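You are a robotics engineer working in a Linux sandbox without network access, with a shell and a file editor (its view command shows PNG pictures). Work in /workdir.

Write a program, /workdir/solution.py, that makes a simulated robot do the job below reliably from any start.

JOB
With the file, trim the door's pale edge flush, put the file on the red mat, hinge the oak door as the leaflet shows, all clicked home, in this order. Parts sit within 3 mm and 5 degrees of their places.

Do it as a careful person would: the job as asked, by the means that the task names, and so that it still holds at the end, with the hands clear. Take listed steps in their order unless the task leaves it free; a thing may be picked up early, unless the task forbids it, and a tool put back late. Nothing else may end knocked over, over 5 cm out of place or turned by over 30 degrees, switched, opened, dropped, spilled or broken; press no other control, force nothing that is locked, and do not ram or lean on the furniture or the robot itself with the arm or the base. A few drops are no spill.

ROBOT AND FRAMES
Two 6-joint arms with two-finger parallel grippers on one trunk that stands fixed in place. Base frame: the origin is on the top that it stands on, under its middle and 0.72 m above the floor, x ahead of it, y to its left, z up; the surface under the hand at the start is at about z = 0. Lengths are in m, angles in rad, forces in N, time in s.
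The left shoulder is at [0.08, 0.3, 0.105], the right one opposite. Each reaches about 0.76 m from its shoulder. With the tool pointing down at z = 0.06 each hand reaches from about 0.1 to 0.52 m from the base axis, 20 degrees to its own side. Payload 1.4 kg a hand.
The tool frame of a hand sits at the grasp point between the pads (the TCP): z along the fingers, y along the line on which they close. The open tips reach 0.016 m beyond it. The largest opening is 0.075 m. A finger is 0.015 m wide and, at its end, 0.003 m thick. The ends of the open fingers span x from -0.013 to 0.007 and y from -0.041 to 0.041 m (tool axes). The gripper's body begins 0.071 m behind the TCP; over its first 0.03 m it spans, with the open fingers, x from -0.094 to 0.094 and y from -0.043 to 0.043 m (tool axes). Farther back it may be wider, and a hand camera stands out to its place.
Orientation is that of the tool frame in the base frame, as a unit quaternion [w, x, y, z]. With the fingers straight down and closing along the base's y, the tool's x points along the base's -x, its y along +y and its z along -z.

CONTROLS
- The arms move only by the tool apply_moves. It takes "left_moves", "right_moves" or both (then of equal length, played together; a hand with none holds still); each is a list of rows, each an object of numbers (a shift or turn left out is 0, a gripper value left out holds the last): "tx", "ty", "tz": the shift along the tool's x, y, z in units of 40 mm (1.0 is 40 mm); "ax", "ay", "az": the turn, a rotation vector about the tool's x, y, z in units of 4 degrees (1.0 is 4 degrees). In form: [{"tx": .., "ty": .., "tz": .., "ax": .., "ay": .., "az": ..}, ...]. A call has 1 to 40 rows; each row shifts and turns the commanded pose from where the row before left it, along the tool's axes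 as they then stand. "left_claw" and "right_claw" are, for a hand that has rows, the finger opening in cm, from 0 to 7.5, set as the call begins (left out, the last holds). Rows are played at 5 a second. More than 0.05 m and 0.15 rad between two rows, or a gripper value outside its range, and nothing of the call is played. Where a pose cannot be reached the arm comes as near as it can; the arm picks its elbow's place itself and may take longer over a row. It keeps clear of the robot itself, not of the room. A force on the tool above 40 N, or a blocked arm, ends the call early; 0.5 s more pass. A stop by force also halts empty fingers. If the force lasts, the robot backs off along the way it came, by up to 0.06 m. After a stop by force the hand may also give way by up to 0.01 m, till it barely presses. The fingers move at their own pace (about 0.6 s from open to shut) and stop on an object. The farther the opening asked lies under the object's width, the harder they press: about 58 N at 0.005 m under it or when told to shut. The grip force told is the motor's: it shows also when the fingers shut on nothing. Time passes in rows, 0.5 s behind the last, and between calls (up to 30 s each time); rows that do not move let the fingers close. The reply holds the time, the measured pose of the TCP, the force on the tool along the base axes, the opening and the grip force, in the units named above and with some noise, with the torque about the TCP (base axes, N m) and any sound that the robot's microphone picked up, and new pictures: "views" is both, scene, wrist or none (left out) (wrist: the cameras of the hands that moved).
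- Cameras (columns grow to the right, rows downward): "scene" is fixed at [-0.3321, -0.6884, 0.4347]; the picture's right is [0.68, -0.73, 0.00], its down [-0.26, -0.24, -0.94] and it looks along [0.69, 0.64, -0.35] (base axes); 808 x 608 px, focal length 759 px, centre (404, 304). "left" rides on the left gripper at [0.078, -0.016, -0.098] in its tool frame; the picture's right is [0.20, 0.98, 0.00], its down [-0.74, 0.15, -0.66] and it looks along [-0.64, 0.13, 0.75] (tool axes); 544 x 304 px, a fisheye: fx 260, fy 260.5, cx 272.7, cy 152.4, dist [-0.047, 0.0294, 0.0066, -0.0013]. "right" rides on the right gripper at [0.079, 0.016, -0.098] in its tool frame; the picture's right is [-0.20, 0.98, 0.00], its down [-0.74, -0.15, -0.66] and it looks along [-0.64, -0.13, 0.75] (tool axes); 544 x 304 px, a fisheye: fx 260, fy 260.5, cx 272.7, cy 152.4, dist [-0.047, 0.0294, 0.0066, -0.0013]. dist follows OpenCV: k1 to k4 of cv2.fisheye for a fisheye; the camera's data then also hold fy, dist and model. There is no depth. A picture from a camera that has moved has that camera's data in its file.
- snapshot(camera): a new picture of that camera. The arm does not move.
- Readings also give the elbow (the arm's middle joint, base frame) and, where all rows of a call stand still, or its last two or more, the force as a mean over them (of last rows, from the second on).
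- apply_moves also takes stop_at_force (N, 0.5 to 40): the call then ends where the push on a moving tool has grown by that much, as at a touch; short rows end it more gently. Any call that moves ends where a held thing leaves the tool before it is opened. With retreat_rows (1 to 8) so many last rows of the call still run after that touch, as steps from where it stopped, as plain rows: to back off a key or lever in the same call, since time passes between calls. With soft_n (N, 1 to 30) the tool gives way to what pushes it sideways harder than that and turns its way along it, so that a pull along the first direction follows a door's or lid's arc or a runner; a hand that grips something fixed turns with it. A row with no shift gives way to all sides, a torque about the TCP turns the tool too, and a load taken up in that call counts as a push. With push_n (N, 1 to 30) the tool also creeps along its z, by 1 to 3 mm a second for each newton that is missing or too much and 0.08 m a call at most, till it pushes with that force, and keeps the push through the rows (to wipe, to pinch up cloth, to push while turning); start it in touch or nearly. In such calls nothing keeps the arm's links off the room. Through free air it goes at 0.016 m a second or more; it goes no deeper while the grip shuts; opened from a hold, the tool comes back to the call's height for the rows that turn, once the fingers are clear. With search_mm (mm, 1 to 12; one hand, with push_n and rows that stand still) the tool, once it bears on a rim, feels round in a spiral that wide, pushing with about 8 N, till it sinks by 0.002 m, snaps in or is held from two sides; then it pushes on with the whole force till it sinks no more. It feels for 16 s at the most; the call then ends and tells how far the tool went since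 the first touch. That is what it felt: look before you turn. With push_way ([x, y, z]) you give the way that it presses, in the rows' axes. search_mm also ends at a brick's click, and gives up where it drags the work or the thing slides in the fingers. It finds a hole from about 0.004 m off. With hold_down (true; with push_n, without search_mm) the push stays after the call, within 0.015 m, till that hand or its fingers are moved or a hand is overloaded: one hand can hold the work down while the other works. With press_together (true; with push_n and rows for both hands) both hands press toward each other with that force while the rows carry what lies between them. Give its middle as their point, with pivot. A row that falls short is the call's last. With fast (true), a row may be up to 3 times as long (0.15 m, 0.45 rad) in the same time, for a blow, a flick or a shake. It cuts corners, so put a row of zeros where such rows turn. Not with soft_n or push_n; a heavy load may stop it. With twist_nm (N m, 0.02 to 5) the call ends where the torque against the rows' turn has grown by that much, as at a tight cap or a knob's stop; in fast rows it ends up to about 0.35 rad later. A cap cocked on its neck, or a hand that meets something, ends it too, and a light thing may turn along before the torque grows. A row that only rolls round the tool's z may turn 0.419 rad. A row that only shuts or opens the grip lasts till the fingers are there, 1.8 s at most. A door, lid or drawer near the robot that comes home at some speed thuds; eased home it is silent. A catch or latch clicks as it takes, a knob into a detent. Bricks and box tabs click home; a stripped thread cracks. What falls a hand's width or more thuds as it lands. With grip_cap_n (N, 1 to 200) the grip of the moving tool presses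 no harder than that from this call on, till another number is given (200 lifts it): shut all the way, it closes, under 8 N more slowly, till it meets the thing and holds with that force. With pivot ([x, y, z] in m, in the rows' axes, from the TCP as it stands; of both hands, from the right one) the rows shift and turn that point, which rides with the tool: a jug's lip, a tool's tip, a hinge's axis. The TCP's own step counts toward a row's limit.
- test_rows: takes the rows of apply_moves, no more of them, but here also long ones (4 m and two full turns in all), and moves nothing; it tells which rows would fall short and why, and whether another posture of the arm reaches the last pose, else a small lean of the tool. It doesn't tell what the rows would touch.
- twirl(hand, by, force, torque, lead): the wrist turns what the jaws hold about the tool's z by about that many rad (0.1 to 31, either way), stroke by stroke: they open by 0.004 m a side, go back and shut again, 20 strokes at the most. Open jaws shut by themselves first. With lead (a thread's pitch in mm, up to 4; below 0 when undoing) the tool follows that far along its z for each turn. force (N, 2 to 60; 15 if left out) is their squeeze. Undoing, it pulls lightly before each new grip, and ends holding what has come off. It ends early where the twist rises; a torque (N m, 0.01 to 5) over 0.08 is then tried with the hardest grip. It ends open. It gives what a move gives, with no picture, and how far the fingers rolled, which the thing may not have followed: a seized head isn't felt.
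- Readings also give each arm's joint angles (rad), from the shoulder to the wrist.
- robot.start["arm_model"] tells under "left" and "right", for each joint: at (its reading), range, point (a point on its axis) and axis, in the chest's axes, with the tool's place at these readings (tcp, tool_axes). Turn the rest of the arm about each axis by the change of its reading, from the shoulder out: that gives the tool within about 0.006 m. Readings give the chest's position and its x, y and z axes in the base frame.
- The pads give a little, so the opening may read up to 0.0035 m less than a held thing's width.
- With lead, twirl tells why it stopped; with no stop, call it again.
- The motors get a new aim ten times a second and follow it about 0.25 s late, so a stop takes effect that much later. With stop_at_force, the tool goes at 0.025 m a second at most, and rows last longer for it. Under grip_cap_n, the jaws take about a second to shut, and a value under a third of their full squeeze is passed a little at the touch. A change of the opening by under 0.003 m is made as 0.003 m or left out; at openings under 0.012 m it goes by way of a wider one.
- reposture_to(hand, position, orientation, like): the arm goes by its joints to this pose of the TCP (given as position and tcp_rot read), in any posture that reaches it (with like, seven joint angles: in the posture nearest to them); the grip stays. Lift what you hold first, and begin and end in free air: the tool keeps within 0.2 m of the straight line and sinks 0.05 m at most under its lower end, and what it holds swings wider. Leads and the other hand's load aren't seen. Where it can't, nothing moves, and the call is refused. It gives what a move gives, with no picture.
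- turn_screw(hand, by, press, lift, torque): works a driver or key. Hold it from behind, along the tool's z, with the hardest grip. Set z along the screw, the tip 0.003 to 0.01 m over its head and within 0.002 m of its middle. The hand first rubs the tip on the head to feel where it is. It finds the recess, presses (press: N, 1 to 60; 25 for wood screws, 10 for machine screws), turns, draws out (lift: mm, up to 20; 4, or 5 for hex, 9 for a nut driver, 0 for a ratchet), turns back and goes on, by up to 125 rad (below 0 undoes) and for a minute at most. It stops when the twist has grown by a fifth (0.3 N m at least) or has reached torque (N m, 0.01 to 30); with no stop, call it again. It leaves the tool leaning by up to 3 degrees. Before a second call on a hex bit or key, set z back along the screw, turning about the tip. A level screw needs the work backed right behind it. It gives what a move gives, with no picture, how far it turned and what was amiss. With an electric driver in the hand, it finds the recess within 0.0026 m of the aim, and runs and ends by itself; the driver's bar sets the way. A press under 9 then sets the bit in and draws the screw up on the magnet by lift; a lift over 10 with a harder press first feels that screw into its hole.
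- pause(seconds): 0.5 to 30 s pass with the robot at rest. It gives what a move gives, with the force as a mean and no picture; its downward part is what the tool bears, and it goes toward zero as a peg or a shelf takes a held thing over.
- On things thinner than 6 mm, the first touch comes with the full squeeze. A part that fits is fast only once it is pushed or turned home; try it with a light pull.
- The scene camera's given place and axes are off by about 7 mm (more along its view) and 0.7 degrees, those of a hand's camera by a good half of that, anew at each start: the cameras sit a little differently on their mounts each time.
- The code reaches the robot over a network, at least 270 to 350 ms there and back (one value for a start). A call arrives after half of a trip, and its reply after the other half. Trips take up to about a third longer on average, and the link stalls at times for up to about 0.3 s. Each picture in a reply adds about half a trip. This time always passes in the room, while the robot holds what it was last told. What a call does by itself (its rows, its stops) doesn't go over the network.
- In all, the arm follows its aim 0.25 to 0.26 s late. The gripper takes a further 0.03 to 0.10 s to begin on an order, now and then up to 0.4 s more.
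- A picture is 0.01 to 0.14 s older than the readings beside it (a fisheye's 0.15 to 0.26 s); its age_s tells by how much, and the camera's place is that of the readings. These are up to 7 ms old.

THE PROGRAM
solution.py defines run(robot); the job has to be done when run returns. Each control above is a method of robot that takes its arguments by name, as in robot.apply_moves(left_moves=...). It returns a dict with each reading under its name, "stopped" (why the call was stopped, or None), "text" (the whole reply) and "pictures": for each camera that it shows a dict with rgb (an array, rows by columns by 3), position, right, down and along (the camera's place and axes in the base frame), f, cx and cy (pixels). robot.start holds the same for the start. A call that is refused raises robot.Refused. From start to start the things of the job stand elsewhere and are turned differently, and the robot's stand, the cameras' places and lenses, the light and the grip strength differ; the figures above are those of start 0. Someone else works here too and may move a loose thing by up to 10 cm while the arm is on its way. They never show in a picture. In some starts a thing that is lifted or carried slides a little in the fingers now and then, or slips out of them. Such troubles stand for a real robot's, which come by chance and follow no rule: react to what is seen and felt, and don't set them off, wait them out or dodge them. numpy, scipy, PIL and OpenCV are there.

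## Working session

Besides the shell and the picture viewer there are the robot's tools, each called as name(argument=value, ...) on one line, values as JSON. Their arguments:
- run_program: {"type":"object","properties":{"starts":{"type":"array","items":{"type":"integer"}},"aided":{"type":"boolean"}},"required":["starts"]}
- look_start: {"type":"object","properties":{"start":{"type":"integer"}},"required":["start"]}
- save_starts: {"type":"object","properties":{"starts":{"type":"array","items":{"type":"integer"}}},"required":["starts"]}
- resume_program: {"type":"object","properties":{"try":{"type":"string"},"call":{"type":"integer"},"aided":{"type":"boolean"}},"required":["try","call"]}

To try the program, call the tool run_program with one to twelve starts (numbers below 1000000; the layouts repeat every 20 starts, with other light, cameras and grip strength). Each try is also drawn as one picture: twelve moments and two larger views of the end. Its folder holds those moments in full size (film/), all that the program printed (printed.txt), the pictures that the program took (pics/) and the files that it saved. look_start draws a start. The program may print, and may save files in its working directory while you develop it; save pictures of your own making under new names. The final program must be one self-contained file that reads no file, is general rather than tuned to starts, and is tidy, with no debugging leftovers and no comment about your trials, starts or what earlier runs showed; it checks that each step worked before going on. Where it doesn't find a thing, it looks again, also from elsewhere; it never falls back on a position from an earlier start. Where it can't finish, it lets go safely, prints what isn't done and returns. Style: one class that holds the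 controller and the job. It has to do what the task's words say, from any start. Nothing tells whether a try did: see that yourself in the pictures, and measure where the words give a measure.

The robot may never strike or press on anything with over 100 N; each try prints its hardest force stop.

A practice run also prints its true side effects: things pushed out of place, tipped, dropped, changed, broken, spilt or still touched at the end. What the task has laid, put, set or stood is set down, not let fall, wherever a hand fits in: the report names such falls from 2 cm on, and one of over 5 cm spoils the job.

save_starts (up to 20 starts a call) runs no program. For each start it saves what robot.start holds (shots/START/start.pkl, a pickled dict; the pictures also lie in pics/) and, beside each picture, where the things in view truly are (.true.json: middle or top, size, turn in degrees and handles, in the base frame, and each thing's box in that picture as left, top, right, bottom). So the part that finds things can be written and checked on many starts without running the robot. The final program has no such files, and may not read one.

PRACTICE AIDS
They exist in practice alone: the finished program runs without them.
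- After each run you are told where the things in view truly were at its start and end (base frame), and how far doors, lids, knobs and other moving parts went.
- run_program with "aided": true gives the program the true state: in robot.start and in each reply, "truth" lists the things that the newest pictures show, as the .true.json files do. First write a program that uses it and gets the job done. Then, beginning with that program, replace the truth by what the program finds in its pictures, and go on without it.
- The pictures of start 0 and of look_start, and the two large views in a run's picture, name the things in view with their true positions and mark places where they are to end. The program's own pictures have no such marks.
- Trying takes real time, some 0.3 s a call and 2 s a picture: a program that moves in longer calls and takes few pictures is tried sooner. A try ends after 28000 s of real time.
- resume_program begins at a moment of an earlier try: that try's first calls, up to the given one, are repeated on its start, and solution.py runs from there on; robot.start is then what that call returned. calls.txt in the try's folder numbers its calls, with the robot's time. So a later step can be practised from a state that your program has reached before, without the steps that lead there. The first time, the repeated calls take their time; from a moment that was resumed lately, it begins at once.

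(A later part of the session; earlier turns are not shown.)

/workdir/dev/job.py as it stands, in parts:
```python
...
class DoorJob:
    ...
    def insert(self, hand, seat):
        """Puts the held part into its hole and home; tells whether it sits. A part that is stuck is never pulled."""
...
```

```bash
cd /workdir; cat dev/src/80_job.py dev/src/60_parts.py
```

```text
    # ------------------------------------------------------------------ the job

    def put_aside(self, hand):
        """Leaves what the hand holds on the nearest free place; looks for it if it has slipped out."""
        part, spot = self.arms[hand].held, self.tool(hand)[:3, 3]
        if part is None:
            return
        frames = np.array([part.pose] + self.resting_poses(part)[0])
        costs = self.pose_costs(hand, frames @ inverse(part.in_hand), part.width + FINGER_ROOM, self.room())
        costs += 10 * length(frames[:, :3, 3] - spot) + 2 * length(twist_between(self.held_pose(hand), frames)[:, 3:])
        for frame in frames[np.argsort(costs)[:3]]:
            if self.holds(hand) and self.leave(hand, frame):
                return
        if self.holds(hand):
            gap = gap_under(self.ground(), apply(self.held_pose(hand), part.shape.outline))
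            self.move(hand, shifted(self.tool(hand), -max(gap, 0) * EZ), step=0.008)
        spot = self.tool(hand)[:3, 3]
        self.let_go(hand, part.width + FINGER_ROOM)
        self.find_again(part, spot)

    def leave(self, hand, frame):
        in_cup = self.arms[hand].held.shape.name == "hinge" and frame[2, 3] > DOOR_TOP - 0.003
        return self.insert(hand, frame) if in_cup else self.put_down(hand, frame)

    def advance(self, part, seat):
        """Takes a loose thing one stage on its way to seat, and leaves the hand empty; tells whether it is there."""
        if part.misses > 5:
            self.forget(part)
            self.find([part.shape.name], left_out=[apply(part.pose, part.shape.middle)])
            return False
        if not part.sharp and not self.examine(part):
            self.find_again(part, part.pose[:3, 3])
            return False
        offset = part.pose[:3, 3] - seat[:3, 3]
        part.in_hole |= part.shape.name in PUSHES and length(offset[:2]) < 0.003 and offset[2] < 0.009 and part.pose[2, 2] > 0.985
        if part.in_hole:
            height, part.pose = np.clip(offset[2], 0.003, 0.008), seat
            plan = self.plan(part, seat, False)
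            part.pose, plan.twin = shifted(plan.target, height * EZ), np.eye(4)
        else:
            plan = self.best_plan(part, seat)
        self.note("plan", part, plan)
        if not np.isfinite(plan.cost) or part.misses == 3 and not part.in_hole:
            if part.shape.name != "file" and not part.in_hole:
                self.sweep(part)
            part.sharp, part.misses = False, part.misses + 1
            return False
        part.pose = part.pose @ plan.twin
        done = self.pick(plan.hand, part, plan.grip)
        part.misses = 0 if done else part.misses + 1
        if done and plan.final and part.shape.name != "file":
            part.seated = done = self.insert(plan.hand, plan.target)
        elif done:
            done = self.leave(plan.hand, plan.target)
        self.put_aside(plan.hand)
        return done and plan.final

    def hinge_door(self):
        """Fits hinges, pins and covers in the leaflet's order; returns what is not done."""
        seats = [Record(name=name, pose=pose(np.add((CUP_X, y, DOOR_TOP), offset)), part=None, tries=0)
                 for name, offsets in SEATS.items() for y in (-CUP_Y, CUP_Y) for offset in offsets]
        while True:
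            empty = [seat for seat in seats if not any(
                part.seated and length(part.pose[:3, 3] - seat.pose[:3, 3]) < 0.005 for part in self.known(seat.name))]
            if not empty:
                return None
            seat = min((seat for seat in empty if seat.name == empty[0].name), key=lambda seat: seat.tries // 8)
            if all(part.seated for part in self.known(seat.name)):
                self.find([seat.name])
            loose = [part for part in self.known(seat.name) if not part.seated]
            if not loose or seat.tries >= 16:
                return f"not every {seat.name} is fitted, and the steps after that are left"
            if not any(part is seat.part for part in loose):
                seat.part = min(loose, key=lambda part: self.plan(part, seat.pose, False).cost)
            seat.tries += 1
            self.advance(seat.part, seat.pose)

    def proud_places(self):
        """Where along the door's edge the pale band still stands over the top, or could not be seen."""
        ys = np.arange(-0.144, 0.145, 0.002)
        ridges, distances = np.ones(len(ys)), np.full(len(ys), 0.26)
        for y, swerve in ((-0.1, 10), (0, 20), (0.1, 25), (-0.12, -10), (0.12, -10), (-0.05, 30), (0.05, -20)):
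            if (distances[np.abs(ys - y) < 0.05] >= 0.26).any():
                for view in self.views_of(np.array([EDGE_X, y, DOOR_TOP]), (swerve,), 0.18, True):
                    ridge, seen = ridge_heights(view, ys)
                    distance = length(np.stack(np.broadcast_arrays(EDGE_X, ys, DOOR_TOP), 1) - view.frame[:3, 3])
                    nearer = seen & (distance < distances)
                    ridges[nearer], distances[nearer] = ridge[nearer], distance[nearer]
        self.note("ridges", ridges)
        return ys[np.convolve(ridges > 0.13, np.ones(9), "same") >= 7]

    def stroke_costs(self, in_hand, ends, room):
        """For strokes between the ends at each of several yaws: their cost, and the file's poses at the ends."""
        yaws, short, ys = combinations(np.arange(-27.5, 76, 5), (0, 0.01, 0.02, 0.03), ends)
        frames = shifted(filing_pose(ys, yaws), -np.outer(short, EY))
        costs = self.pose_costs("right", frames @ inverse(in_hand), 0.025, room) + 300 * short
        costs += np.abs(yaws - 45) / 80 + (np.clip(yaws - 52, 0, None) / 15) ** 2
        handle = self.shapes["file"].outline[self.shapes["file"].outline[:, 0] < FILE_GRIP - 0.02]
        costs[gap_under(room[2], apply(frames, handle)) < 0.002] = np.inf
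        return costs.reshape(-1, len(ends)).sum(1), frames.reshape(-1, len(ends), 4, 4)

    def filing_grip(self, file, stretches):
        """The grip, from the handle's side, that suits both the file as it lies and the strokes; None if none does."""
        grips, room = file.shape.grips, self.room(file)
        costs = self.grip_costs("right", file.shape, file.pose[None], room, 0)[0][0]
        usable = np.flatnonzero(np.isfinite(costs) & (grips.frames[:, 0, 0] < 0) & (abs(grips.frames[:, 0, 2] - 0.4) < 0.15))
        totals = [costs[grip] + sum(min(self.stroke_costs(inverse(grips.frames[grip]), ends, room)[0].min(), 50)
                                    for ends in stretches) + 30 * abs(grips.frames[grip, 0, 2] - 0.42) for grip in usable]
        return usable[np.argmin(totals)] if totals else None

    def file_stretch(self, ends):
        """Draws the held file to and fro over a stretch of the edge; tells whether the grip was still fit for it."""
        file = self.arms["right"].held
        costs, frames = self.stroke_costs(file.in_hand, ends, self.room())
        first, last = frames[costs.argmin()]
        self.note("stretch", ends, heading(first), costs.min())
        if not np.isfinite(costs.min()) or self.hover("right", shifted(first, 0.015 * EZ)) is None:
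            return self.holds("right")
        if abs(file.creep) > 8:
            return False
        shares, pulls = np.array([(0, 1 / 3, 2 / 3, 1, 1, 1, 2 / 3, 1 / 3, 0, 0), (1, 1, 1, 1, 0.7, -1, -1, -1, -1, -0.7)])
        contact, stroke = apply(file.in_hand, filing_contact(heading(first))), last[:3, 3] - first[:3, 3]
        start, pull, sound = first @ inverse(file.in_hand), 2.6, True
        self.move("right", start, step=0.008)
        for trips in [1, 1, 1] + [3] * round(0.24 / length(stroke)):
            tools = shifted(start, np.outer(np.tile(shares, trips), stroke))
            forces = np.outer(np.tile(pulls, trips), pull * EY) + (0.6, 0, -6.5)
            sound = self.press("right", contact, tools, forces) and self.holds("right")
            miss = self.held_pose("right")[:3, 3] - first[:3, 3]
            self.note("stroked", first, pull)
            if not sound or abs(miss[2]) > 0.007:
                self.shunned.append(("right", start))
                sound = False
                break
            start, pull = shifted(start, -0.6 * miss[0] * EX), np.clip(pull + 100 * miss[1], 1.5, 4)
        if self.holds("right"):
            self.move("right", shifted(self.tool("right"), 0.012 * EZ), step=0.01)
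        return sound

    def find_file(self):
        """The file, where it was just seen; None if it is nowhere."""
        for _ in range(3):
            self.find(["file"])
            for file in self.known("file"):
                if file.sharp or self.examine(file):
                    return file
                self.find_again(file, file.pose[:3, 3])
        return None

    def trim_edge(self):
        """Files the edge flush; returns what is not done."""
        bounds = np.linspace(-DOOR_HALF[1], DOOR_HALF[1], 7)
        todo = stretches = [(first - 0.005, last + 0.005) for first, last in zip(bounds, bounds[1:])]
        for _ in range(20):
            file = self.find_file()
            if file is None:
                return "the file was not found"
            grip = self.filing_grip(file, todo)
            if grip is None:
                self.advance(file, self.file_place)
            elif self.pick("right", file, grip):
                while todo and self.file_stretch(todo[0]):
                    todo = todo[1:]
                self.put_down("right", self.file_place)
            self.put_aside("right")
            if not todo:
                places = self.proud_places()
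                todo = [ends for ends in stretches if ((places > ends[0] + 0.004) & (places < ends[1] - 0.004)).any()]
            if not todo:
                return None
        return "the edge is not flush all along"

    def put_file_back(self):
        """Makes sure that the file lies on the mat; returns what is not done."""
        for _ in range(8):
            for file in self.known("file"):
                file.sharp = False
            file = self.find_file()
            if file is None:
                return "the file was not found again"
            if (np.abs(twist_between(self.file_place, file.pose)) < (0.022, 0.028, 0.006, 0.2, 0.06, 0.2)).all():
                return None
            self.advance(file, self.file_place)
        return "the file is not on the mat"

    def do_job(self):
        """Returns what is not done, or None."""
        if not self.get_bearings():
            return "the job board was not found"
        self.find(["file"])
        self.search(list(HOLDERS), NEAR_SPOTS, (0,), [])
        trouble = self.trim_edge() or self.put_file_back()
        if trouble:
            return trouble + ", so the door is not hinged"
        self.find(list(HOLDERS))
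        return self.hinge_door() or self.put_file_back()

    def run(self):
        try:
            trouble = self.do_job()
        except self.robot.Refused as refusal:
            trouble = f"the robot refused a move ({refusal})"
        for hand in sorted(HANDS, key=lambda hand: self.arms[hand].parked):
            self.put_aside(hand)
            if self.arms[hand].sighted:
                self.park(hand)
        print(f"Not done: {trouble}." if trouble else "The edge is flush, the file is on the mat and the door is hinged.")


def run(robot):
    DoorJob(robot).run()
    # ------------------------------------------------------------------ finding things

    def table_grid(self, height):
        """Points 2 mm apart, at that height over table, board and door."""
        grid = plane_grid(np.arange(-0.4, 0.22, 0.002), np.arange(-0.6, 0.7, 0.002), 0.0)
        grid[..., 2] = cv2.morphologyEx(height_under(self.floor, grid), cv2.MORPH_CLOSE, np.ones((23, 23))) + height
        return grid

    def fit_near(self, shape, views, ground, spot, spread, hints=()):
        """The best pose of a part near spot in the views, and the share of its edges that they confirm."""
        windows = [make_window(view, spot, shape.radius + 1.5 * spread + 0.004) for view in views]
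        count, fits = int(2000 + spread ** 2 * 1e7), []
        starts = [rest_guesses(shape, rest, spot, spread, count, self.floor, self.random) for rest in shape.rests]
        for frames in starts + [hint[None] for hint in hints]:
            fits.append(fit_shape(shape, windows, frames, lambda tried: rest_cost(shape, tried, self.floor, ground), self.random))
        frame, score = max(fits, key=lambda fit: fit[1])
        at_home = frame[2, 2] > 0.97 and length(HOLDERS[shape.name] - frame[:2, 3]).min() < 0.0025
        return levelled(shape, frame), score / len(windows) / shape.table[..., 6].sum(-1).mean() + 0.04 * at_home

    def fit_again(self, shape, view, frame, freedom, spread):
        """Like fit_near, for one view of a part that can have moved only a little, in the ways that freedom allows."""
        window = make_window(view, apply(frame, shape.middle), shape.radius + 3 * spread)
        scale, middle = np.repeat([1, 1 / (shape.radius + 0.006)], 3) * spread, frame @ pose(shape.middle)
        whole = max(edge_match(shape, window, frame[None], 2)[1][0], 0.3 * shape.table[..., 6].sum(-1).mean())

        def cost(tried):
            off = length(twist_between(middle, tried @ pose(shape.middle)) / scale)
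            return 0.06 * whole * np.sqrt(off ** 2 + 0.03)

        twists = self.random.normal(size=(1500, 6)) * scale * freedom * self.random.random((1500, 1)) * 1.5
        best, _ = fit_shape(shape, [window], nudged(middle, twists) @ pose(-shape.middle), cost, self.random, freedom)
        return best, fit_score(shape, [window], best[None], 2)[0] / whole

    def fit_held(self, part, view):
        """How a hinge has shifted and turned in the fingers since it was taken, and the share that confirms it."""
        shape, spreads = part.shape, np.array([0.002, 0.001, 0.002, 1, 0.17, 1])
        window = make_window(view, apply(view.tool @ part.taken, shape.middle), shape.radius + 0.012)
        window.back, freedom = window.back @ view.tool, IN_FINGERS + 0.5 * np.eye(6)[1]
        pinched, whole = shifted(part.taken, -PINCH), shape.table[..., 6].sum(-1).mean()

        def cost(tried):
            return 0.006 * whole * length(twist_between(pose(PINCH), tried @ inverse(pinched)) / spreads) ** 2

        twists = self.random.normal(size=(4000, 6)) * spreads * (freedom > 0) * self.random.random((4000, 1)) * 1.7
        best, _ = fit_shape(shape, [window], nudged(pose(PINCH), twists) @ pinched, cost, self.random, freedom)
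        return best, fit_score(shape, [window], best[None], 2)[0] / whole

    def fit_file(self, views):
        """The file's pose, by its black handle and grey blade, and how well they show."""
        grid, floor = self.table_grid(0.012), widened(self.floor, 6)
        disc = cv2.getStructuringElement(cv2.MORPH_ELLIPSE, (19, 19))
        dark = np.max([cv2.morphologyEx(colours[..., 0] * seen, cv2.MORPH_BLACKHAT, disc) * seen
                       for colours, seen in (grid_colours(view, grid) for view in views)], 0)
        handles = grid[widened(dark, 5) > min(0.45, 0.9 * dark.max())]
        places = handles[self.random.integers(len(handles), size=24000), :2]
        tried = np.c_[places, self.random.uniform(0, 360, 24000), 0 * places]
        for stage, scatter in enumerate((10, 6, 3, 1.5, 1, 0)):
            spots = tried[:, :3] * (1, 1, 0) + 0.135 * turn_about(EZ, tried[:, 2])[..., 0]
            frames = laid_file(spots, tried[:, 2], floor) @ pose(np.outer(tried[:, 3], EZ), turn_about(EY, tried[:, 4]))
            shares = file_match(views, frames, 0.002 * (stage > 0), 0.023) - np.abs(tried[:, 3:]) @ (30, 0.05)
            best = np.argsort(-shares - (file_match(views, frames, 0.006, 0.017) if stage > 1 else 0))[:40]
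            leans = (self.random.random((3200, 1)) < 0.4 * (stage > 0)) * (0, 0, 0, 0.0005, 0.3) + (0.001, 0.001, 0.4, 0, 0)
            tried = np.repeat(tried[best], 80, 0) + self.random.normal(size=(3200, 5)) * scatter * leans
        return frames[best[0]], shares[best[0]]

    def known(self, name):
        return [part for part in self.parts if part.shape.name == name]

    def missing(self, name):
        return len(self.known(name)) < (1 if name == "file" else len(HOLDERS[name]))

    def forget(self, part):
        self.parts = [other for other in self.parts if other is not part]

    def is_free(self, spot, margin, without=None):
        """Whether spot lies clear of the known things, the robot's own feet, the door's corner blocks and the leaflets."""
        solids = [(apply(inverse(part.pose), spot), solid.corners) for part in self.parts if part is not without
                  for solid in part.shape.solids]
        taken = any(length(point - np.clip(point, corners.min(0), corners.max(0))) < margin for point, corners in solids)
        on_plate = any((np.abs(spot - self.foot(hand))[:2] < (0.045, 0.108)).all() for hand in HANDS)
        on_block = length(np.abs(spot - (DOOR_X, 0, DOOR_TOP)) - (*DOOR_HALF, 0)) < 0.022
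        return not (taken or on_plate or on_block or spot[0] > 0.17 or apply(self.board, spot)[0] < 0.06)

    def candidates(self, shape, views, lost_at):
        """Poses in which the views may show such a thing, the likeliest first."""
        if shape.name == "file":
            frame, share = self.fit_file(views)
            return [frame] if share > 0.18 else []
        grid, spread = self.table_grid(0.012), 0.028 if shape.name == "hinge" else 0.011
        patches = [patch for view in views for patch in blobs(view, grid, 1 if shape.name == "pin" else -1)]
        homes = [pose((*middle, BOARD_TOP)) for middle in HOLDERS[shape.name]]
        spots = [(apply(frame, shape.middle), 0.002, [frame]) for frame in homes]
        for spot in lost_at + [spot for _, spot in sorted(patches, key=lambda patch: -patch[0])]:
            if all(length(spot - other) > spread for other, _, hints in spots if not hints) and self.is_free(spot, 0.007):
                spots.append((spot, spread, []))
        fits, ground = [], widened(self.ground(), 2)
        for spot, reach, hints in spots[:18]:
            shown = [in_sight(view, ring(spot + 0.006 * EZ, 0.014, 8)[0]).mean() for view in views]
            near = sorted((length(view.frame[:3, 3] - spot) / shown[i], i) for i, view in enumerate(views) if shown[i] > 0.3)
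            near = [views[i] for distance, i in near[:3] if distance < 1.35 * near[0][0]]
            if near and not any(length(apply(frame, shape.middle) - spot) < shape.radius for share, frame in fits if share > 0.2):
                frame, share = self.fit_near(shape, near, ground, spot, reach, hints)
                if share > -0.02 and not hints:
                    frame, share = self.fit_near(shape, near, ground, apply(frame, shape.middle), 0.008, [frame])
                fits.append((share + 0.02 * (len(near) - 1), frame))
        frames = np.array([frame for share, frame in sorted(fits, key=lambda fit: -fit[0]) if share > 0.08]).reshape(-1, 4, 4)
        middles = apply(frames, shape.middle)
        repeats = np.tril(length(middles[:, None] - middles) < 0.008, -1).any(1)
        return [frame for frame, spot in zip(frames[~repeats], middles[~repeats]) if self.is_free(spot, 0.006)][:6]

    def examine(self, part):
        """Settles a loose thing's pose by close views from two sides; tells whether it is there."""
        shape, spot = part.shape, apply(part.pose, part.shape.middle)
        if shape.name == "file":
            views = self.views_of(apply(part.pose, -0.09 * EX), (-25, 25), 0.27)
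            frame, share = self.fit_file(views) if views else (None, 0)
        else:
            views, ground = self.views_of(spot, (-45, 45), 0.18), widened(self.ground(part), 2)
            frame, share = self.fit_near(shape, views, ground, spot, 0.008, [part.pose]) if views else (None, 0)
        self.note("examine", part, frame, share)
        if share < SURE[shape.name]:
            return part.in_hole
        moved = apply(frame, shape.middle) - spot
        part.in_hole &= length(moved[:2]) < 0.004 and frame[2, 2] > 0.985
        part.trusted &= length(moved) < 0.004
        part.pose, part.sharp = frame, shape.name == "file" or part.in_hole or self.is_free(spot + moved, 0.005, part)
        return part.sharp

    def search(self, names, spots, swerves, tried):
        """Looks at spots, and adds those of the missing things that show there; no place is tried more than twice."""
        if not any(map(self.missing, names)):
            return
        spots = [np.r_[spot[:2], height_under(self.floor, np.array(spot)) + 0.01] for spot in spots]
        views = [view for spot in spots for view in self.views_of(spot, swerves, 0.25)]
        for name in filter(self.missing, names if views else ()):
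            shape, before = self.shapes[name], len(tried)
            for frame in self.candidates(shape, views, spots if len(swerves) > 1 else []):
                spot = apply(frame, shape.middle)
                times = sum(1 + (i >= before) for i, other in enumerate(tried) if length(spot - other) < 0.008)
                if self.missing(name) and self.is_free(spot, 0.006) and times < 2:
                    part = Record(shape=shape, pose=frame, sharp=False, trusted=False, in_hole=False, seated=False,
                                  in_hand=None, misses=0)
                    self.parts.append(part)
                    tried.append(spot)
                    if not self.examine(part):
                        self.forget(part)

    def find(self, names, spot=None, left_out=()):
        """Looks for what is missing: round spot, where such things are kept, and then all over."""
        tried = 2 * list(left_out)
        if spot is not None:
            self.search(names, [spot], (-50, 0, 50), tried)
        self.search(names, [(-0.05, MAT_Y)] if names == ["file"] else NEAR_SPOTS, (0,), tried)
        for swerve in (35, -35):
            self.search(names, FAR_SPOTS, (-swerve / 2,), tried)
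            self.search(names, NEAR_SPOTS[::-1], (swerve,), tried)

    def find_again(self, part, spot):
        self.forget(part)
        self.find([part.shape.name], spot)

    def note(self, *a):
        pass
```

```bash
cd /workdir; grep -A12 "^108 SWEEP" runs/035_start56/trace.txt | cut -c1-220; echo; grep -A10 "^50 SWEEP" runs/035_start90/trace.txt | cut -c1-220; echo;  grep -A10 "^133 SWEEP" runs/035_start90/trace.txt | cut -c1-220; echo; grep -A16 "^55 SWEEP" runs/035_start54/trace.txt | cut -c1-220; python - <<'E'
import sys; sys.path.insert(0,'/workdir/dev')
E
sed -n 1,200p dev/exp.py | cut -c1-200
```

```text
108 SWEEP left [-192, 306, 1] y100 p-0 s0 by [-16, 61, 0] 7.5
109 !!  left hand out of reach, approached as far as the arm can: row 10 (row 10: the arm would meet the robot's body; short by 0.022 m and 0.017 rad)
115 v77 examine cover [-202, 345, 7] t90 h-88 share 0.47 err [0.9, -0.6, -1.7] t90 y-178.0
  -> moved [0, 0, 0] [-202, 345, 7] t90 h-88
RESULT None
end call 115 real 653 wait 529 cpu 100

50 SWEEP left [-189, 189, 3] y100 p20 s0 by [-8, 29, 0] 14.8
51 !!  left hand out of reach, approached as far as the arm can: row 18 (row 18: the arm would meet the robot's body; short by 0.026 m and 0.0 rad)
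57 v44 examine pin [-195, 210, 8] t90 h171 share 0.58 err [-0.0, -0.6, 0.7] t91 y83.0
  -> moved [0, 0, 0] [-195, 210, 8] t90 h171
== drag pin [-111, 345, 17] t0 h33
57 SWEEP left [-115, 343, 27] y30 p-0 s0 by [0, -25, 0] 1.0
  tool went [-1, -26, -3]
  LOST
== drag pin [-184, -64, 11] t0 h-40
63 SWEEP left [-186, -60, 21] y-60 p-0 s0 by [-13, -22, 0] 0.2
  tool went [-13, -21, -1]

133 SWEEP left [-191, 228, 2] y100 p20 s0 by [-14, 53, 0] 6.6
134 !!  left hand out of reach, approached as far as the arm can: row 12 (row 12: the arm would meet the robot's body; short by 0.021 m and 0.0 rad)
141 v94 examine cover [-197, 251, 6] t41 h-180 share 0.25 err [1.2, -0.4, 0.2] t41 y-91.0
  -> moved [0, 0, 0] [-197, 251, 6] t41 h-180
RESULT None
end call 141 real 800 wait 649 cpu 136

55 SWEEP left [43, 437, 1] y80 p-0 s0 by [-55, 0, 0] 2.2
65 v48 examine pin [-20, 437, 5] t90 h-19 share 0.13 err [-0.4, 0.3, -1.9] t91 y70.0
67 v50 examine pin [-5, 303, 28] t142 h-53 share -0.03 err [-5.1, 93.6, 11.8] t0 y-90.0
69 v52 examine pin [-160, 339, 31] t0 h-134 share -0.03 err [-65.4, -100.1, 18.4] t0 y45.0
  LOST
== drag pin [-95, 439, 11] t0 h48
69 SWEEP left [-99, 438, 20] y15 p-0 s0 by [48, 13, 0] 0.6
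  tool went [50, 13, 1]
80 v58 examine pin [-78, 443, 7] t90 h18 share 0.33 err [0.8, -0.2, -0.4] t91 y111.0
82 v60 examine pin [-208, 181, 9] t180 h-13 share 0.30 err [0.6, -0.5, -0.4] t180 y82.0
  -> moved [15, 3, -3] [-78, 443, 7] t90 h18
== sweep pin [-78, 443, 7] t90 h18
82 SWEEP left [-98, 433, 5] y100 p-20 s0 by [53, 14, 0] 1.4
93 v66 examine pin [-36, 460, 6] t90 h75 share 0.43 err [-0.0, -0.9, 0.0] t91 y167.0
95 v68 examine pin [-20, 437, 6] t90 h-19 share 0.28 err [0.1, 0.3, -1.3] t91 y70.0
  -> moved [43, 16, -1] [-36, 460, 6] t90 h75
== drag cover [-192, 255, 9] t90 h-93
import os, time, glob
from util import *
class Cap(Exception): pass
class Spy:
    """counts calls, keeps replies"""
    def __init__(s,robot,n=0): s.n0=n; s.cap=10**9; s.t0=time.time(); s.wait=0; s.tcap=10**9; s.r=robot; s.start=robot.start; s.Refused=robot.Refused; s.n=n; s.job=None; s.last=robot.start; s.truth=ro
    def __getattr__(s,name):
        f=getattr(s.r,name)
        def g(**k):
            if s.n-s.n0>=s.cap or time.time()-s.t0>s.tcap: raise Cap()
            t=time.time(); o=f(**k); s.wait+=time.time()-t; s.n+=1; s.last=o
            with open('log.pkl','ab') as F: pickle.dump((s.n,name,k,{a:b for a,b in o.items() if a!='pictures'}),F)
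            if 'truth' in o and o.get('pictures'): s.truth=o['truth']
            odd=[l[:170] for l in o['text'].split('\n') if 'heard' in l or 'out of reach' in l]
            if o.get('stopped') or odd: say(s.n,'!!',(o.get('stopped') or '')[:170],*odd)
            return o
        return g
def say(*a):
    with open('trace.txt','a') as F: print(*a,file=F)
def mm(v,k=1): return np.round(np.asarray(v)*1e3,k).tolist() if k else np.round(np.asarray(v)*1e3).astype(int).tolist()
def tw(a,b): return np.round(twist_between(a,b)*[1e3,1e3,1e3,57.3,57.3,57.3],1).tolist()
def tilt(F): return np.degrees(np.arccos(np.clip(F[2,2],-1,1)))
def tp(T): return 'y%.0f p%.0f s%.0f'%(np.degrees(np.arctan2(-T[0,1],T[1,1])),np.degrees(np.arcsin(-T[2,0])),np.degrees(np.arcsin(T[2,1])))
def ps(F): return '%s t%.0f h%.0f'%(mm(F[:3,3],0),tilt(F),heading(F))
class Exp(DoorJob):
    def __init__(s,robot,resume=None):
        if resume:
            s.__dict__.update(load(resume)); n=s.robot; s.robot=Spy(robot,n[0]); s.robot.start=n[1]; s.nv=1000; s.reading=robot.start
            s.shapes,s.floor,s.gripper=make_shapes(),make_floor(),make_gripper()
            for p in s.parts: p.shape=s.shapes[p.shape.name]; p.misses=getattr(p,"misses",0)
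            s.clicked=False; s.file_place=laid_file(np.array([(0,MAT_Y,0)]),np.array([30.]),s.floor)[0]
            for a in s.arms.values(): a.side=getattr(a,'side',None)
        else:
            super().__init__(Spy(robot)); s.nv=0
            s.num=int(os.getcwd().split('start')[1].split('_')[0]); s.origin=true_board(s.num)
    def checkpoint(s,name):
        d=dict(s.__dict__); d['robot']=(s.robot.n,s.robot.start)
        for k in ('shapes','floor','gripper'): d.pop(k)
        pickle.dump(d,open(f'ck_{name}.pkl','wb')); (name[0]!='p') and say('checkpoint',name,'call',s.robot.n,s.clock())
    def look(s,hand,*a,**k):
        v=super().look(hand,*a,**k); s.nv+=1
        d=Record(**{k:x for k,x in vars(v).items() if k not in('smooth','blocked','gripper')}); d.truth=s.robot.truth; d.origin=s.origin; d.opening=s.opening(hand); d.call=s.robot.n
        d.mount=s.mount(hand); h=s.arms[hand].held; d.held=h and (h.shape.name,h.in_hand); d.parts=[(p.shape.name,p.pose,p.seated) for p in s.parts if p is not h]
        pickle.dump(d,open(f'v{s.nv:03d}.pkl','wb')); s.last=v
        if v.agree<.6 or length(v.twist[:3])>.003 and s.nv>8 and not np.any(s.arms[hand].strain): say(s.robot.n,f'   look v{s.nv} agree {v.agree:.2f} twist',mm(v.twist[:3]))
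        return v
    def vs(s,shape,F):
        L=[t for t in s.robot.truth if t['name'].split()[-1]==shape.name and 'goal' not in t['name']]
        if not L or F is None: return 'no truth'
        c=apply(F,shape.corners); c=(c.min(0)+c.max(0))/2 if 0 else apply(F,shape.middle)
        t=min(L,key=lambda t:length(np.array(t['centre'])-s.origin-c))
        return 'err %s t%s y%s'%(mm(c+s.origin-t['centre']),t['tilt'],t['yaw'])
    def note(s,what,*a):
        n=s.robot.n
        if what in('examine','hover'): p,F,sh=a; say(n,f'v{s.nv}',what,p.shape.name,F is not None and ps(F),'share %.2f'%sh,s.vs(p.shape,F),*(['moved',tw(p.pose,F)] if what=='hover' else []))
        elif what=='in hand':
            p,F,sh=a; h=[h for h in HANDS if s.arms[h].held is p][0]; d=tw(p.in_hand,F)
            say(n,f'v{s.nv}',' in hand',d[0::2],'share %.2f'%sh,'agree %.2f'%s.last.agree,ps(s.tool(h)@F),s.vs(p.shape,s.tool(h)@F))
        elif what=='shut': p,h,T=a; say(n,' shut miss',tw(T,s.tool(h)),'w',s.opening(h))
        elif what=='shake': h,F,d=a; H=s.held_pose(h); say(n,f'v{s.nv}   shake drift',mm(d),'seen',tw(F,H),'agree %.2f'%s.last.agree,s.vs(s.arms[h].held.shape,H))
        elif what=='push': say(n,'   push',a[2],tw(a[1],s.tool(a[0]))[:3],'F',s.reading[a[0]+'_force'])
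        elif what=='stroked': say(n,'   stroked',tw(a[0],s.held_pose('right')),'pull %.1f'%a[1])
        elif what=='touch': H=s.held_pose(a[0]); say(n,f'v{s.nv}   touch',tw(a[1],H)[:3],'agree %.2f'%s.last.agree,s.vs(s.arms[a[0]].held.shape,H))
        elif what=='rub':
            h,F,w,goal,sl,ld=a; B=np.array([w,np.cross(EZ,w),EZ]); H=s.held_pose(h); S=s.arms[h].held.shape
            T=[t['centre']-s.origin-apply(F,S.middle) for t in s.robot.last.get('truth') or [] if t['name'].endswith(S.name)]
            say(n,'   rub goal',mm(goal),'at',mm(B@(H-F)[:3,3]),'true',T and mm(B@min(T,key=length),0),'slack',mm(sl),'lead',mm(B[:2]@ld))
        elif what=='plan':
            p,q=a; G=p.shape.grips.frames[q.grip]; s.checkpoint(f'p{n}')
            say(n,'PLAN',p.shape.name,ps(p.pose),'c %.1f'%q.cost,q.hand,'g%.0f/%.1f'%(p.shape.grips.widths[q.grip]*1e3,p.shape.grips.costs[q.grip]),tp(p.pose@q.twin@G),'->',ps(q.target),tp(q.target@G)
        elif what=='sweep': say(n,'SWEEP',a[0],mm(apply(a[1],TIP),0),tp(a[1]),'by',mm(a[2],0),'%.1f'%a[3])
        elif what=='ridges': say(n,'ridges',np.round(a[0][::5]*100).astype(int).tolist())
        else: say(n,'  ',what,*[np.round(x,3) if not isinstance(x,str) else x for x in a])
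    def trim_edge(s):
        s.checkpoint('trim'); return super().trim_edge()
    def hinge_door(s):
        s.checkpoint('hinge'); return super().hinge_door()

    def clock(s): return 'real %.0f wait %.0f cpu %.0f'%(time.time()-s.robot.t0,s.robot.wait,time.process_time())
    def go(s,f,calls=700,secs=2400):
        import cProfile,traceback
        s.robot.cap,s.robot.tcap=calls,secs; pr=cProfile.Profile(time.process_time)
        try: say('RESULT',pr.runcall(f))
        except Cap: say('CAPPED')
        except Exception: say(traceback.format_exc())
        pr.dump_stats('prof'); say('end call',s.robot.n,s.clock()); print(*open('trace.txt').readlines()[-2:])
```

```bash
cd /workdir; cat dev/src/00_head.py dev/src/40_arms.py dev/src/45_moves.py
```

```text
"""Files the oak door's edge band flush, puts the file back and fits hinges, pins and covers.

All places are in the board's frame: its origin lies on the table under the board's middle,
x points away from the robot and y to its left. Lengths are in m.
"""
import re
from types import SimpleNamespace as Record

import cv2
import numpy as np
from scipy.spatial.transform import Rotation

HANDS = ("left", "right")
EX, EY, EZ = np.eye(3)
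ROW_UNITS = np.repeat([0.04, np.radians(4)], 3)

# The job board, what is fixed on it, and the wall at the table's left end.
BOARD_HALF, BOARD_TOP = (0.175, 0.43), 0.018
MAT_Y, MAT_HALF, MAT_TOP = -0.305, (0.17, 0.118), 0.0205
DOOR_X, DOOR_HALF, DOOR_TOP = -0.05, (0.1, 0.15), 0.05
CUP_X, CUP_Y, CUP_RADIUS = 0.0275, 0.085, 0.0176
HOLE_X, HOLE_Y, HOLE_RADIUS = 0.018, 0.024, 0.00255
HOLDERS = {"hinge": ((-0.12, 0.235), (-0.12, 0.335)),
           "pin": ((0, 0.21), (0, 0.255), (0, 0.3), (0, 0.345)),
           "cover": ((0.075, 0.235), (0.075, 0.285))}
BOARD_BOX = ((-0.175, -0.43, 0), (0.175, 0.43, BOARD_TOP))
DOOR_BOX = ((-0.15, -0.15, 0.032), (0.05, 0.15, DOOR_TOP))
EDGE_X, WALL_Y = DOOR_X - DOOR_HALF[0], 0.67

# Where the hands look for loose things: first, and then if something is still missing.
NEAR_SPOTS = ((-0.2, -0.04), (-0.2, 0.15), (-0.2, 0.33), (-0.12, 0.46), (0.04, 0.46), (-0.04, 0.28))
FAR_SPOTS = ((0.08, 0.3), (0.06, 0.58), (-0.12, 0.58), (-0.3, 0.14), (-0.07, 0.08), (0.075, 0.12), (0.075, -0.06),
             (-0.07, -0.12), (-0.22, -0.2), (-0.05, -0.32), (-0.2, -0.45))

# Level places where a part can be set down to take it anew.
RESTING_SPOTS = ((-0.09, 0.09), (-0.09, 0), (-0.09, -0.09), (-0.04, 0.04), (-0.055, 0.2), (-0.05, 0.29), (-0.045, 0.385),
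                 (0.05, 0.385), (-0.125, 0.285))

# Maps of heights cover this part of the table, a cell for each millimetre.
MAP_CORNER, MAP_SIZE = np.array([-0.55, -0.75]), (1000, 1600)

# On a hinge, from its cup's middle at the flange's underside: the flange's top and the cover's slot.
FLANGE_TOP, SLOT_X, ARM_TOP = 0.003, 0.0392, 0.022

# The leaflet's parts in their order, and where they sit, from the middle of a cup in the door's top.
SEATS = {"hinge": [(0, 0, 0)], "pin": [(HOLE_X - CUP_X, y, FLANGE_TOP) for y in (-HOLE_Y, HOLE_Y)],
         "cover": [(SLOT_X, 0, ARM_TOP)]}

# On the file, from its middle towards its tip: where it is held, and where its weight acts.
FILE_GRIP, FILE_BALANCE = -0.045, -0.035

# For each kind of thing: its weight (N), how deep it must have sunk to count as in its hole, and the
# pushes that bring it home (N). A cover sits beyond the door's edge, where a harder push would tip the door.
WEIGHTS = {"file": 2.2, "hinge": 0.5, "pin": 0.0, "cover": 0.0}
SUNK = {"hinge": 0.005, "pin": 0.0022, "cover": 0.003}
PUSHES = {"pin": (18, 22, 26), "cover": (15, 18, 20.5)}

# The share of a thing's outline that close views must confirm before it counts as found.
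SURE = {"file": 0.32, "hinge": 0.09, "pin": 0.13, "cover": 0.19}

# The part that is held is pushed home only if the upward part of the tool's axis is below this.
UPRIGHT = -0.85

# Grips that cost this much or more serve only to carry a part to a better place.
ROUGH = 2

# The gripper in the tool frame: sections (z, x from, x to, thickness) of a finger, the corner of
# the fingertips that the hand's camera sees, and the point about which a held thing turns.
FINGER = ((0.016, -0.003, 0.006, 0.003), (-0.005, -0.02, 0.006, 0.008), (-0.043, -0.054, 0.006, 0.027),
          (-0.072, -0.085, 0.006, 0.016))
TIP, PINCH = np.array([0.006, 0.0, 0.016]), np.array([0.0, 0.0, 0.011])

# Balls (x, y, z, radius) which the robot keeps apart: on its left half in the base frame, and on the left
# hand and on one of its shut fingers in the tool frame.
BODY_BALLS = np.array([(62, 300, 101, 62), (68, 374, 41, 33), (67, 224, 42, 35), (54, 301, 48, 49), (12, 7, 34, 38),
                       (10, 8, 89, 19), (-48, -19, 161, 50), (-32, 81, 268, 2)]) / 1000
HAND_BALLS = np.array([(93, -24, -66, 0), (89, -18, -111, 15), (-44, 0, -145, 34), (-49, 0, -183, 36), (-61, 32, -235, 35),
                       (-32, 1, -79, 45), (-1, 43, -76, 5), (-1, -39, -79, 3), (-70, 13, -80, 30), (-75, -25, -77, 23)]) / 1000
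FINGER_BALLS = np.array([(-2, -1, 8, 13), (1, 8, -29, 12), (-39, -6, -55, 36), (-84, 17, -61, 14), (0, 19, -58, 12)]) / 1000

# How much wider than a part the fingers open, how wide they open to push one along, and the ways in
# which a held part can shift and turn.
FINGER_ROOM, FORK, IN_FINGERS = 0.009, 0.007, np.array([1, 0, 1, 0, 1, 0])

# The joints: the masses that they carry (kg), their motors' stiffness (N m / rad), the sag of the middle
# four that readings miss, under the arm's weight and under a push (rad / N m), how far friction lets them
# trail their aim, and half the first one's play.
LINK_MASSES = np.array([1.47, 0.98, 0.47, 0.4, 0.6])
STIFFNESS = np.array([80.0, 80.0, 80.0, 10.0, 10.0, 10.0])
SAG = np.array([0.001, 0.0027, 0.014, 0.03])
GIVE = np.array([0.0007, 0.0002, 0.006, 0.0135])
TRAIL = np.radians([0.17, 0.47, 0.42, 0.22, 0.25, 0.25])
PLAY = np.radians(0.12)


class DoorJob:
    """The controller of both arms and the job that they do."""

    def __init__(self, robot):
        self.robot = robot
        self.reading = robot.start
        self.random = np.random.default_rng(0)
        self.board = np.eye(4)
        self.arms = {hand: self.make_arm(hand) for hand in HANDS}
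        for hand, arm in self.arms.items():
            arm.aim = self.read_joints(hand)
        self.shapes, self.gripper, self.floor = make_shapes(), make_gripper(), make_floor()
        self.file_place = laid_file(np.array([(0, MAT_Y, 0)]), np.array([30.0]), self.floor)[0]
        self.parts, self.shunned, self.clicked = [], [], False

    # ------------------------------------------------------------------ the arms

    def make_arm(self, hand):
        """An arm's nominal chain with all joints at zero, and the errors that pictures will tell.

        They are: its base's shift (3), joint offsets (6), joint sag (4), the camera's turn (3), its base's lean (2).
        """
        start = self.robot.start
        model, used = start["arm_model"][hand], [0, 1, 3, 4, 5, 6]
        chest = pose(start["chest position"], squared_up(np.array(start["chest axes"]).T))
        spread = np.r_[0.02, 0.02, 0.002, [0.03, 0.02, 0.03, 0.03, 0.03, 0.03], 0.4 * SAG, [0.007] * 3, 0.005, 0.008]
        arm = Record(used=used, limits=np.array(model["range"])[used],
                     points=apply(chest, np.array(model["point"])[used]),
                     axes=unit(np.array(model["axis"])[used]) @ chest[:3, :3].T,
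                     tool=chest @ pose(model["tcp"], squared_up(np.array(model["tool_axes"]).T)),
                     mount=inverse(self.read_pose(hand)) @ make_view(start["pictures"][hand]).frame,
                     errors=np.r_[np.zeros(9), SAG, np.zeros(4), -0.015], doubt=np.diag(spread ** 2),
                     local=np.eye(4), play=0.0, strain=0.0, side=None, tips=[], sighted=False, parked=False, held=None)
        arm.tool, arm.points, arm.axes = self.chain(arm, -np.array(model["at"])[used])
        return arm

    def read_pose(self, hand):
        w, x, y, z = self.reading[hand + "_tcp_rot"]
        return pose(self.reading[hand + "_position"], Rotation.from_quat([x, y, z, w]).as_matrix())

    def read_joints(self, hand):
        """The joint angles, sharpened by the tool's pose, which is told more finely."""
        arm = self.arms[hand]
        joints = np.array(self.reading[hand + "_joint angles"])[arm.used]
        tool, points, axes = self.chain(arm, joints)
        slopes = np.vstack([np.cross(axes, tool[:3, 3] - points).T / 1e-4, axes.T / 1e-3, np.eye(6) / 1e-3])
        miss = twist_between(tool, self.read_pose(hand)) / np.repeat([1e-4, 1e-3], 3)
        return joints + np.linalg.lstsq(slopes, np.r_[miss, np.zeros(6)], rcond=None)[0]

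    def opening(self, hand):
        return self.reading[hand + "_grip_width"]

    @staticmethod
    def chain(arm, joints):
        """The tool's pose and the joints' points and axes in the base frame."""
        rotations = turn(arm.axes * joints[..., None])
        frames = pose(arm.points - (rotations @ arm.points[..., None])[..., 0], rotations)
        for i in range(1, 6):
            frames[..., i, :, :] = frames[..., i - 1, :, :] @ frames[..., i, :, :]
        points, axes = ((frames[..., :3, :3] @ vectors[..., None])[..., 0] for vectors in (arm.points, arm.axes))
        return frames[..., 5, :, :] @ arm.tool, points + frames[..., :3, 3], axes

    @staticmethod
    def unchain(arm, tool):
        """The joint angles for a tool pose in the base frame: elbow up, the wrist ahead of the base."""
        base, shoulder, elbow, hand = arm.points[:4]
        wrist = np.array([arm.points[5, 0], base[1], arm.points[5, 2]])
        motion, mirror = tool @ inverse(arm.tool), np.diag([1, np.sign(base[1]), 1])
        way = (apply(motion, wrist) - base) @ mirror
        bearing = np.arctan2(way[..., 1], way[..., 0])
        rest = turn_about(EZ, -np.degrees(bearing)) @ mirror @ motion[..., :3, :3] @ mirror
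        pitch = np.arctan2(-rest[..., 0, 1], -rest[..., 2, 1]) % (2 * np.pi)
        out = np.hypot(way[..., 0], way[..., 1]) + base[0] - shoulder[0] - length(wrist - hand) * np.sin(pitch)
        up = way[..., 2] + base[2] - shoulder[2] - length(wrist - hand) * np.cos(pitch)
        upper, fore = length(elbow - shoulder), length(hand - elbow)
        bend = np.arccos(np.clip((out ** 2 + up ** 2 - upper ** 2 - fore ** 2) / (2 * upper * fore), -1, 1))
        lean = np.arctan2(out, up) - np.arctan2(fore * np.sin(bend), upper + fore * np.cos(bend))
        bend = bend - np.arctan2(hand[0] - elbow[0], hand[2] - elbow[2])
        return np.stack([-bearing, lean, bend, pitch - lean - bend, np.arccos(np.clip(rest[..., 1, 1], -1, 1)),
                         np.arctan2(-rest[..., 1, 0], rest[..., 1, 2])], -1)

    def loads(self, arm, joints):
        """Gravity's torque on each joint."""
        tool, points, axes = self.chain(arm, joints)
        ends = np.concatenate([points[..., 2:5, :], points[..., 4:, :]], -2)
        ends[..., 4, :] += 0.04 * tool[..., :3, 2]
        carried = np.triu(np.ones((6, 5)), -1) * LINK_MASSES
        levers = carried @ (points[..., 1:, :] + ends) / 2 - carried.sum(1)[:, None] * points
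        return -9.81 * (axes[..., 0] * levers[..., 1] - axes[..., 1] * levers[..., 0])

    def true_chain(self, hand, joints):
        """Like chain, but with the arm's errors, in the board's frame."""
        arm = self.arms[hand]
        bent = joints + arm.errors[3:9] + np.r_[0, arm.errors[9:13], 0] * self.loads(arm, joints)
        tool, points, axes = self.chain(arm, bent + np.eye(6)[0] * arm.play)
        frame = self.base_frame(hand)
        return frame @ tool, apply(frame, points), axes @ frame[:3, :3].T

    def base_frame(self, hand):
        arm = self.arms[hand]
        lean = pose(arm.points[0], turn(np.r_[arm.errors[16:], 0])) @ pose(-arm.points[0])
        return shifted(inverse(self.board) @ lean, arm.errors[:3])

    def foot(self, hand):
        """Where the arm stands on the table."""
        return apply(self.base_frame(hand), self.arms[hand].points[0]) * (1, 1, 0)

    def tool(self, hand):
        """Where the tool truly is: the arm's model, and what the last picture added to it."""
        arm = self.arms[hand]
        return self.true_chain(hand, self.read_joints(hand) - arm.strain)[0] @ arm.local

    def mount(self, hand):
        arm = self.arms[hand]
        return pose(TIP, turn(arm.errors[13:16])) @ pose(-TIP) @ arm.mount

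    def solve(self, hand, target, rounds=3):
        """The joint readings that bring the tool to target; slack tells whether the arm can take them."""
        arm, back = self.arms[hand], inverse(self.base_frame(hand))
        wanted = self.unchain(arm, back @ target @ inverse(arm.local))
        joints = wanted - arm.errors[3:9]
        for _ in range(rounds):
            change = wanted - self.unchain(arm, back @ self.true_chain(hand, joints)[0])
            joints = joints + np.clip(change, -0.05, 0.05) * (wanted[..., 2:3] > 0.3)
        return joints

    def slack(self, hand, joints):
        """The angle left to the nearest joint limit, or to a stretched elbow."""
        limits = self.arms[hand].limits
        return np.minimum(np.minimum(joints - limits[:, 0], limits[:, 1] - joints).min(-1), joints[..., 2] - 0.4)

    # ------------------------------------------------------------------ moves

    def send(self, hand, aims, step, rest=0, claw=None, picture=False, **options):
        """Leads the arm's aim through these joint angles; tells whether all rows ran."""
        arm = self.arms[hand]
        poses = [self.chain(arm, arm.aim)[0]]
        for arm.aim in aims:
            twist = twist_between(poses[-1], self.chain(arm, arm.aim)[0])
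            count = int(np.ceil(max(length(twist[:3]) / step, length(twist[3:]) / 0.14, 1e-6)))
            poses += list(nudged(poses[-1], np.outer(np.arange(1, count + 1) / count, twist)))
        poses = np.array(poses + poses[-1:] * rest)
        twists = twist_between(np.eye(4), inverse(poses[:-1]) @ poses[1:])
        rows = [dict(zip(("tx", "ty", "tz", "ax", "ay", "az"), row)) for row in (twists / ROW_UNITS).round(5).tolist()]
        if claw is not None:
            options[hand + "_claw"] = float(np.clip(claw * 100, 0, 7.5))
        for first in range(0, len(rows), 40):
            views = "wrist" if picture and first + 40 >= len(rows) else "none"
            before = self.read_joints(hand)
            self.reading = self.robot.apply_moves(**{hand + "_moves": rows[first:first + 40]}, views=views, **options)
            arm.play = np.clip(arm.play + before[0] - self.read_joints(hand)[0], -PLAY, PLAY)
            self.listen(self.reading)
            short = re.search(r"\(row (\d+):.*?short by ([\d.]+) m and ([\d.]+) rad", self.reading["text"])
            if self.reading["stopped"]:
                arm.aim = self.read_joints(hand)
                return False
            if short:
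                row = first + int(short[1]) - 1
                sizes = length(twists[row].reshape(2, 3))
                missed = min(np.max(np.array(short.groups()[1:], float) / (sizes + 1e-4)), 1)
                arm.aim = self.unchain(arm, poses[row] @ nudged(np.eye(4), twists[row] * (1 - missed)))
                return False
        return True

    def listen(self, reply):
        self.clicked |= bool(re.search(r"heard:.*(snap|click)", reply["text"]))

    def torques(self, hand, joints, spot=PINCH, forces=0):
        """What the joints need to carry the held thing and to make these forces at the tool's spot."""
        held = self.arms[hand].held
        tools, points, axes = self.true_chain(hand, joints)
        forces = forces + EZ * (WEIGHTS[held.shape.name] if held else 0)
        return (np.cross(axes, apply(tools, spot)[..., None, :] - points) @ forces[..., None])[..., 0]

    def astray(self, hand):
        """After a free move: how much farther the aim lies from the joints than friction and load explain."""
        arm, joints = self.arms[hand], self.read_joints(hand)
        return arm.aim - joints - arm.side * TRAIL - self.torques(hand, joints) / STIFFNESS

    def follow(self, hand, path, step, **options):
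        """Takes the arm through free air along these joint readings, leading each joint by its friction."""
        arm, here, aims = self.arms[hand], self.read_joints(hand), []
        side, rest = (0, 0) if arm.side is None else (arm.side, self.astray(hand))
        play = arm.play
        for there in path:
            share = np.clip((there - here) / np.radians(0.1), -1, 1)
            side, play = side * (1 - abs(share)) + share, play * (1 - abs(share[0])) - share[0] * PLAY
            rest = rest * np.clip(1.3 - np.abs(there - here).max() / 0.05, 0, 1)
            aims.append(there + side * TRAIL + rest + np.eye(6)[0] * (arm.play - play))
            here = there
        done = self.send(hand, aims + self.torques(hand, np.array(path)) / STIFFNESS, step, **options)
        arm.strain, arm.side = 0.0, side if done else None
        return done

    def move(self, hand, *targets, step=0.03, **options):
        """Straight moves from target to target."""
        path = self.solve(hand, np.array(targets))
        return self.slack(hand, path).min() > 0 and self.follow(hand, path, step, **options)

    def swing(self, hand, *stations, **options):
        """A move by the joints, through the joint readings of stations."""
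        path, here = [], self.read_joints(hand)
        for there in stations:
            count = int(np.ceil(max(np.abs(there - here).max() / 0.09, 1)))
            path += list(np.linspace(here, there, count + 1)[1:])
            here = there
        return self.follow(hand, path, 0.045, **options)

    def press(self, hand, spot, targets, forces, **options):
        """A row for each tool pose and force: the joints' give makes that force at the tool's spot."""
        joints = self.solve(hand, targets)
        if self.slack(hand, joints).min() < 0:
            return False
        torques = self.torques(hand, joints, spot, forces).reshape(-1, 6)
        strains = torques * np.r_[0, GIVE, 0]
        self.arms[hand].strain, self.arms[hand].side = strains[-1], None
        return self.send(hand, joints + torques / STIFFNESS + strains, 0.03, **options)

    def settle(self, hand, target, within=0.0005, tries=5):
        """Works the tool to target against the joints' friction; tells by how much it misses."""
        for attempt in range(tries + 1):
            miss = twist_between(self.tool(hand), target)
            off = max(length(miss[:3]), 0.04 * length(miss[3:]))
            if off < within or attempt == tries or not self.move(hand, target):
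                return off
```

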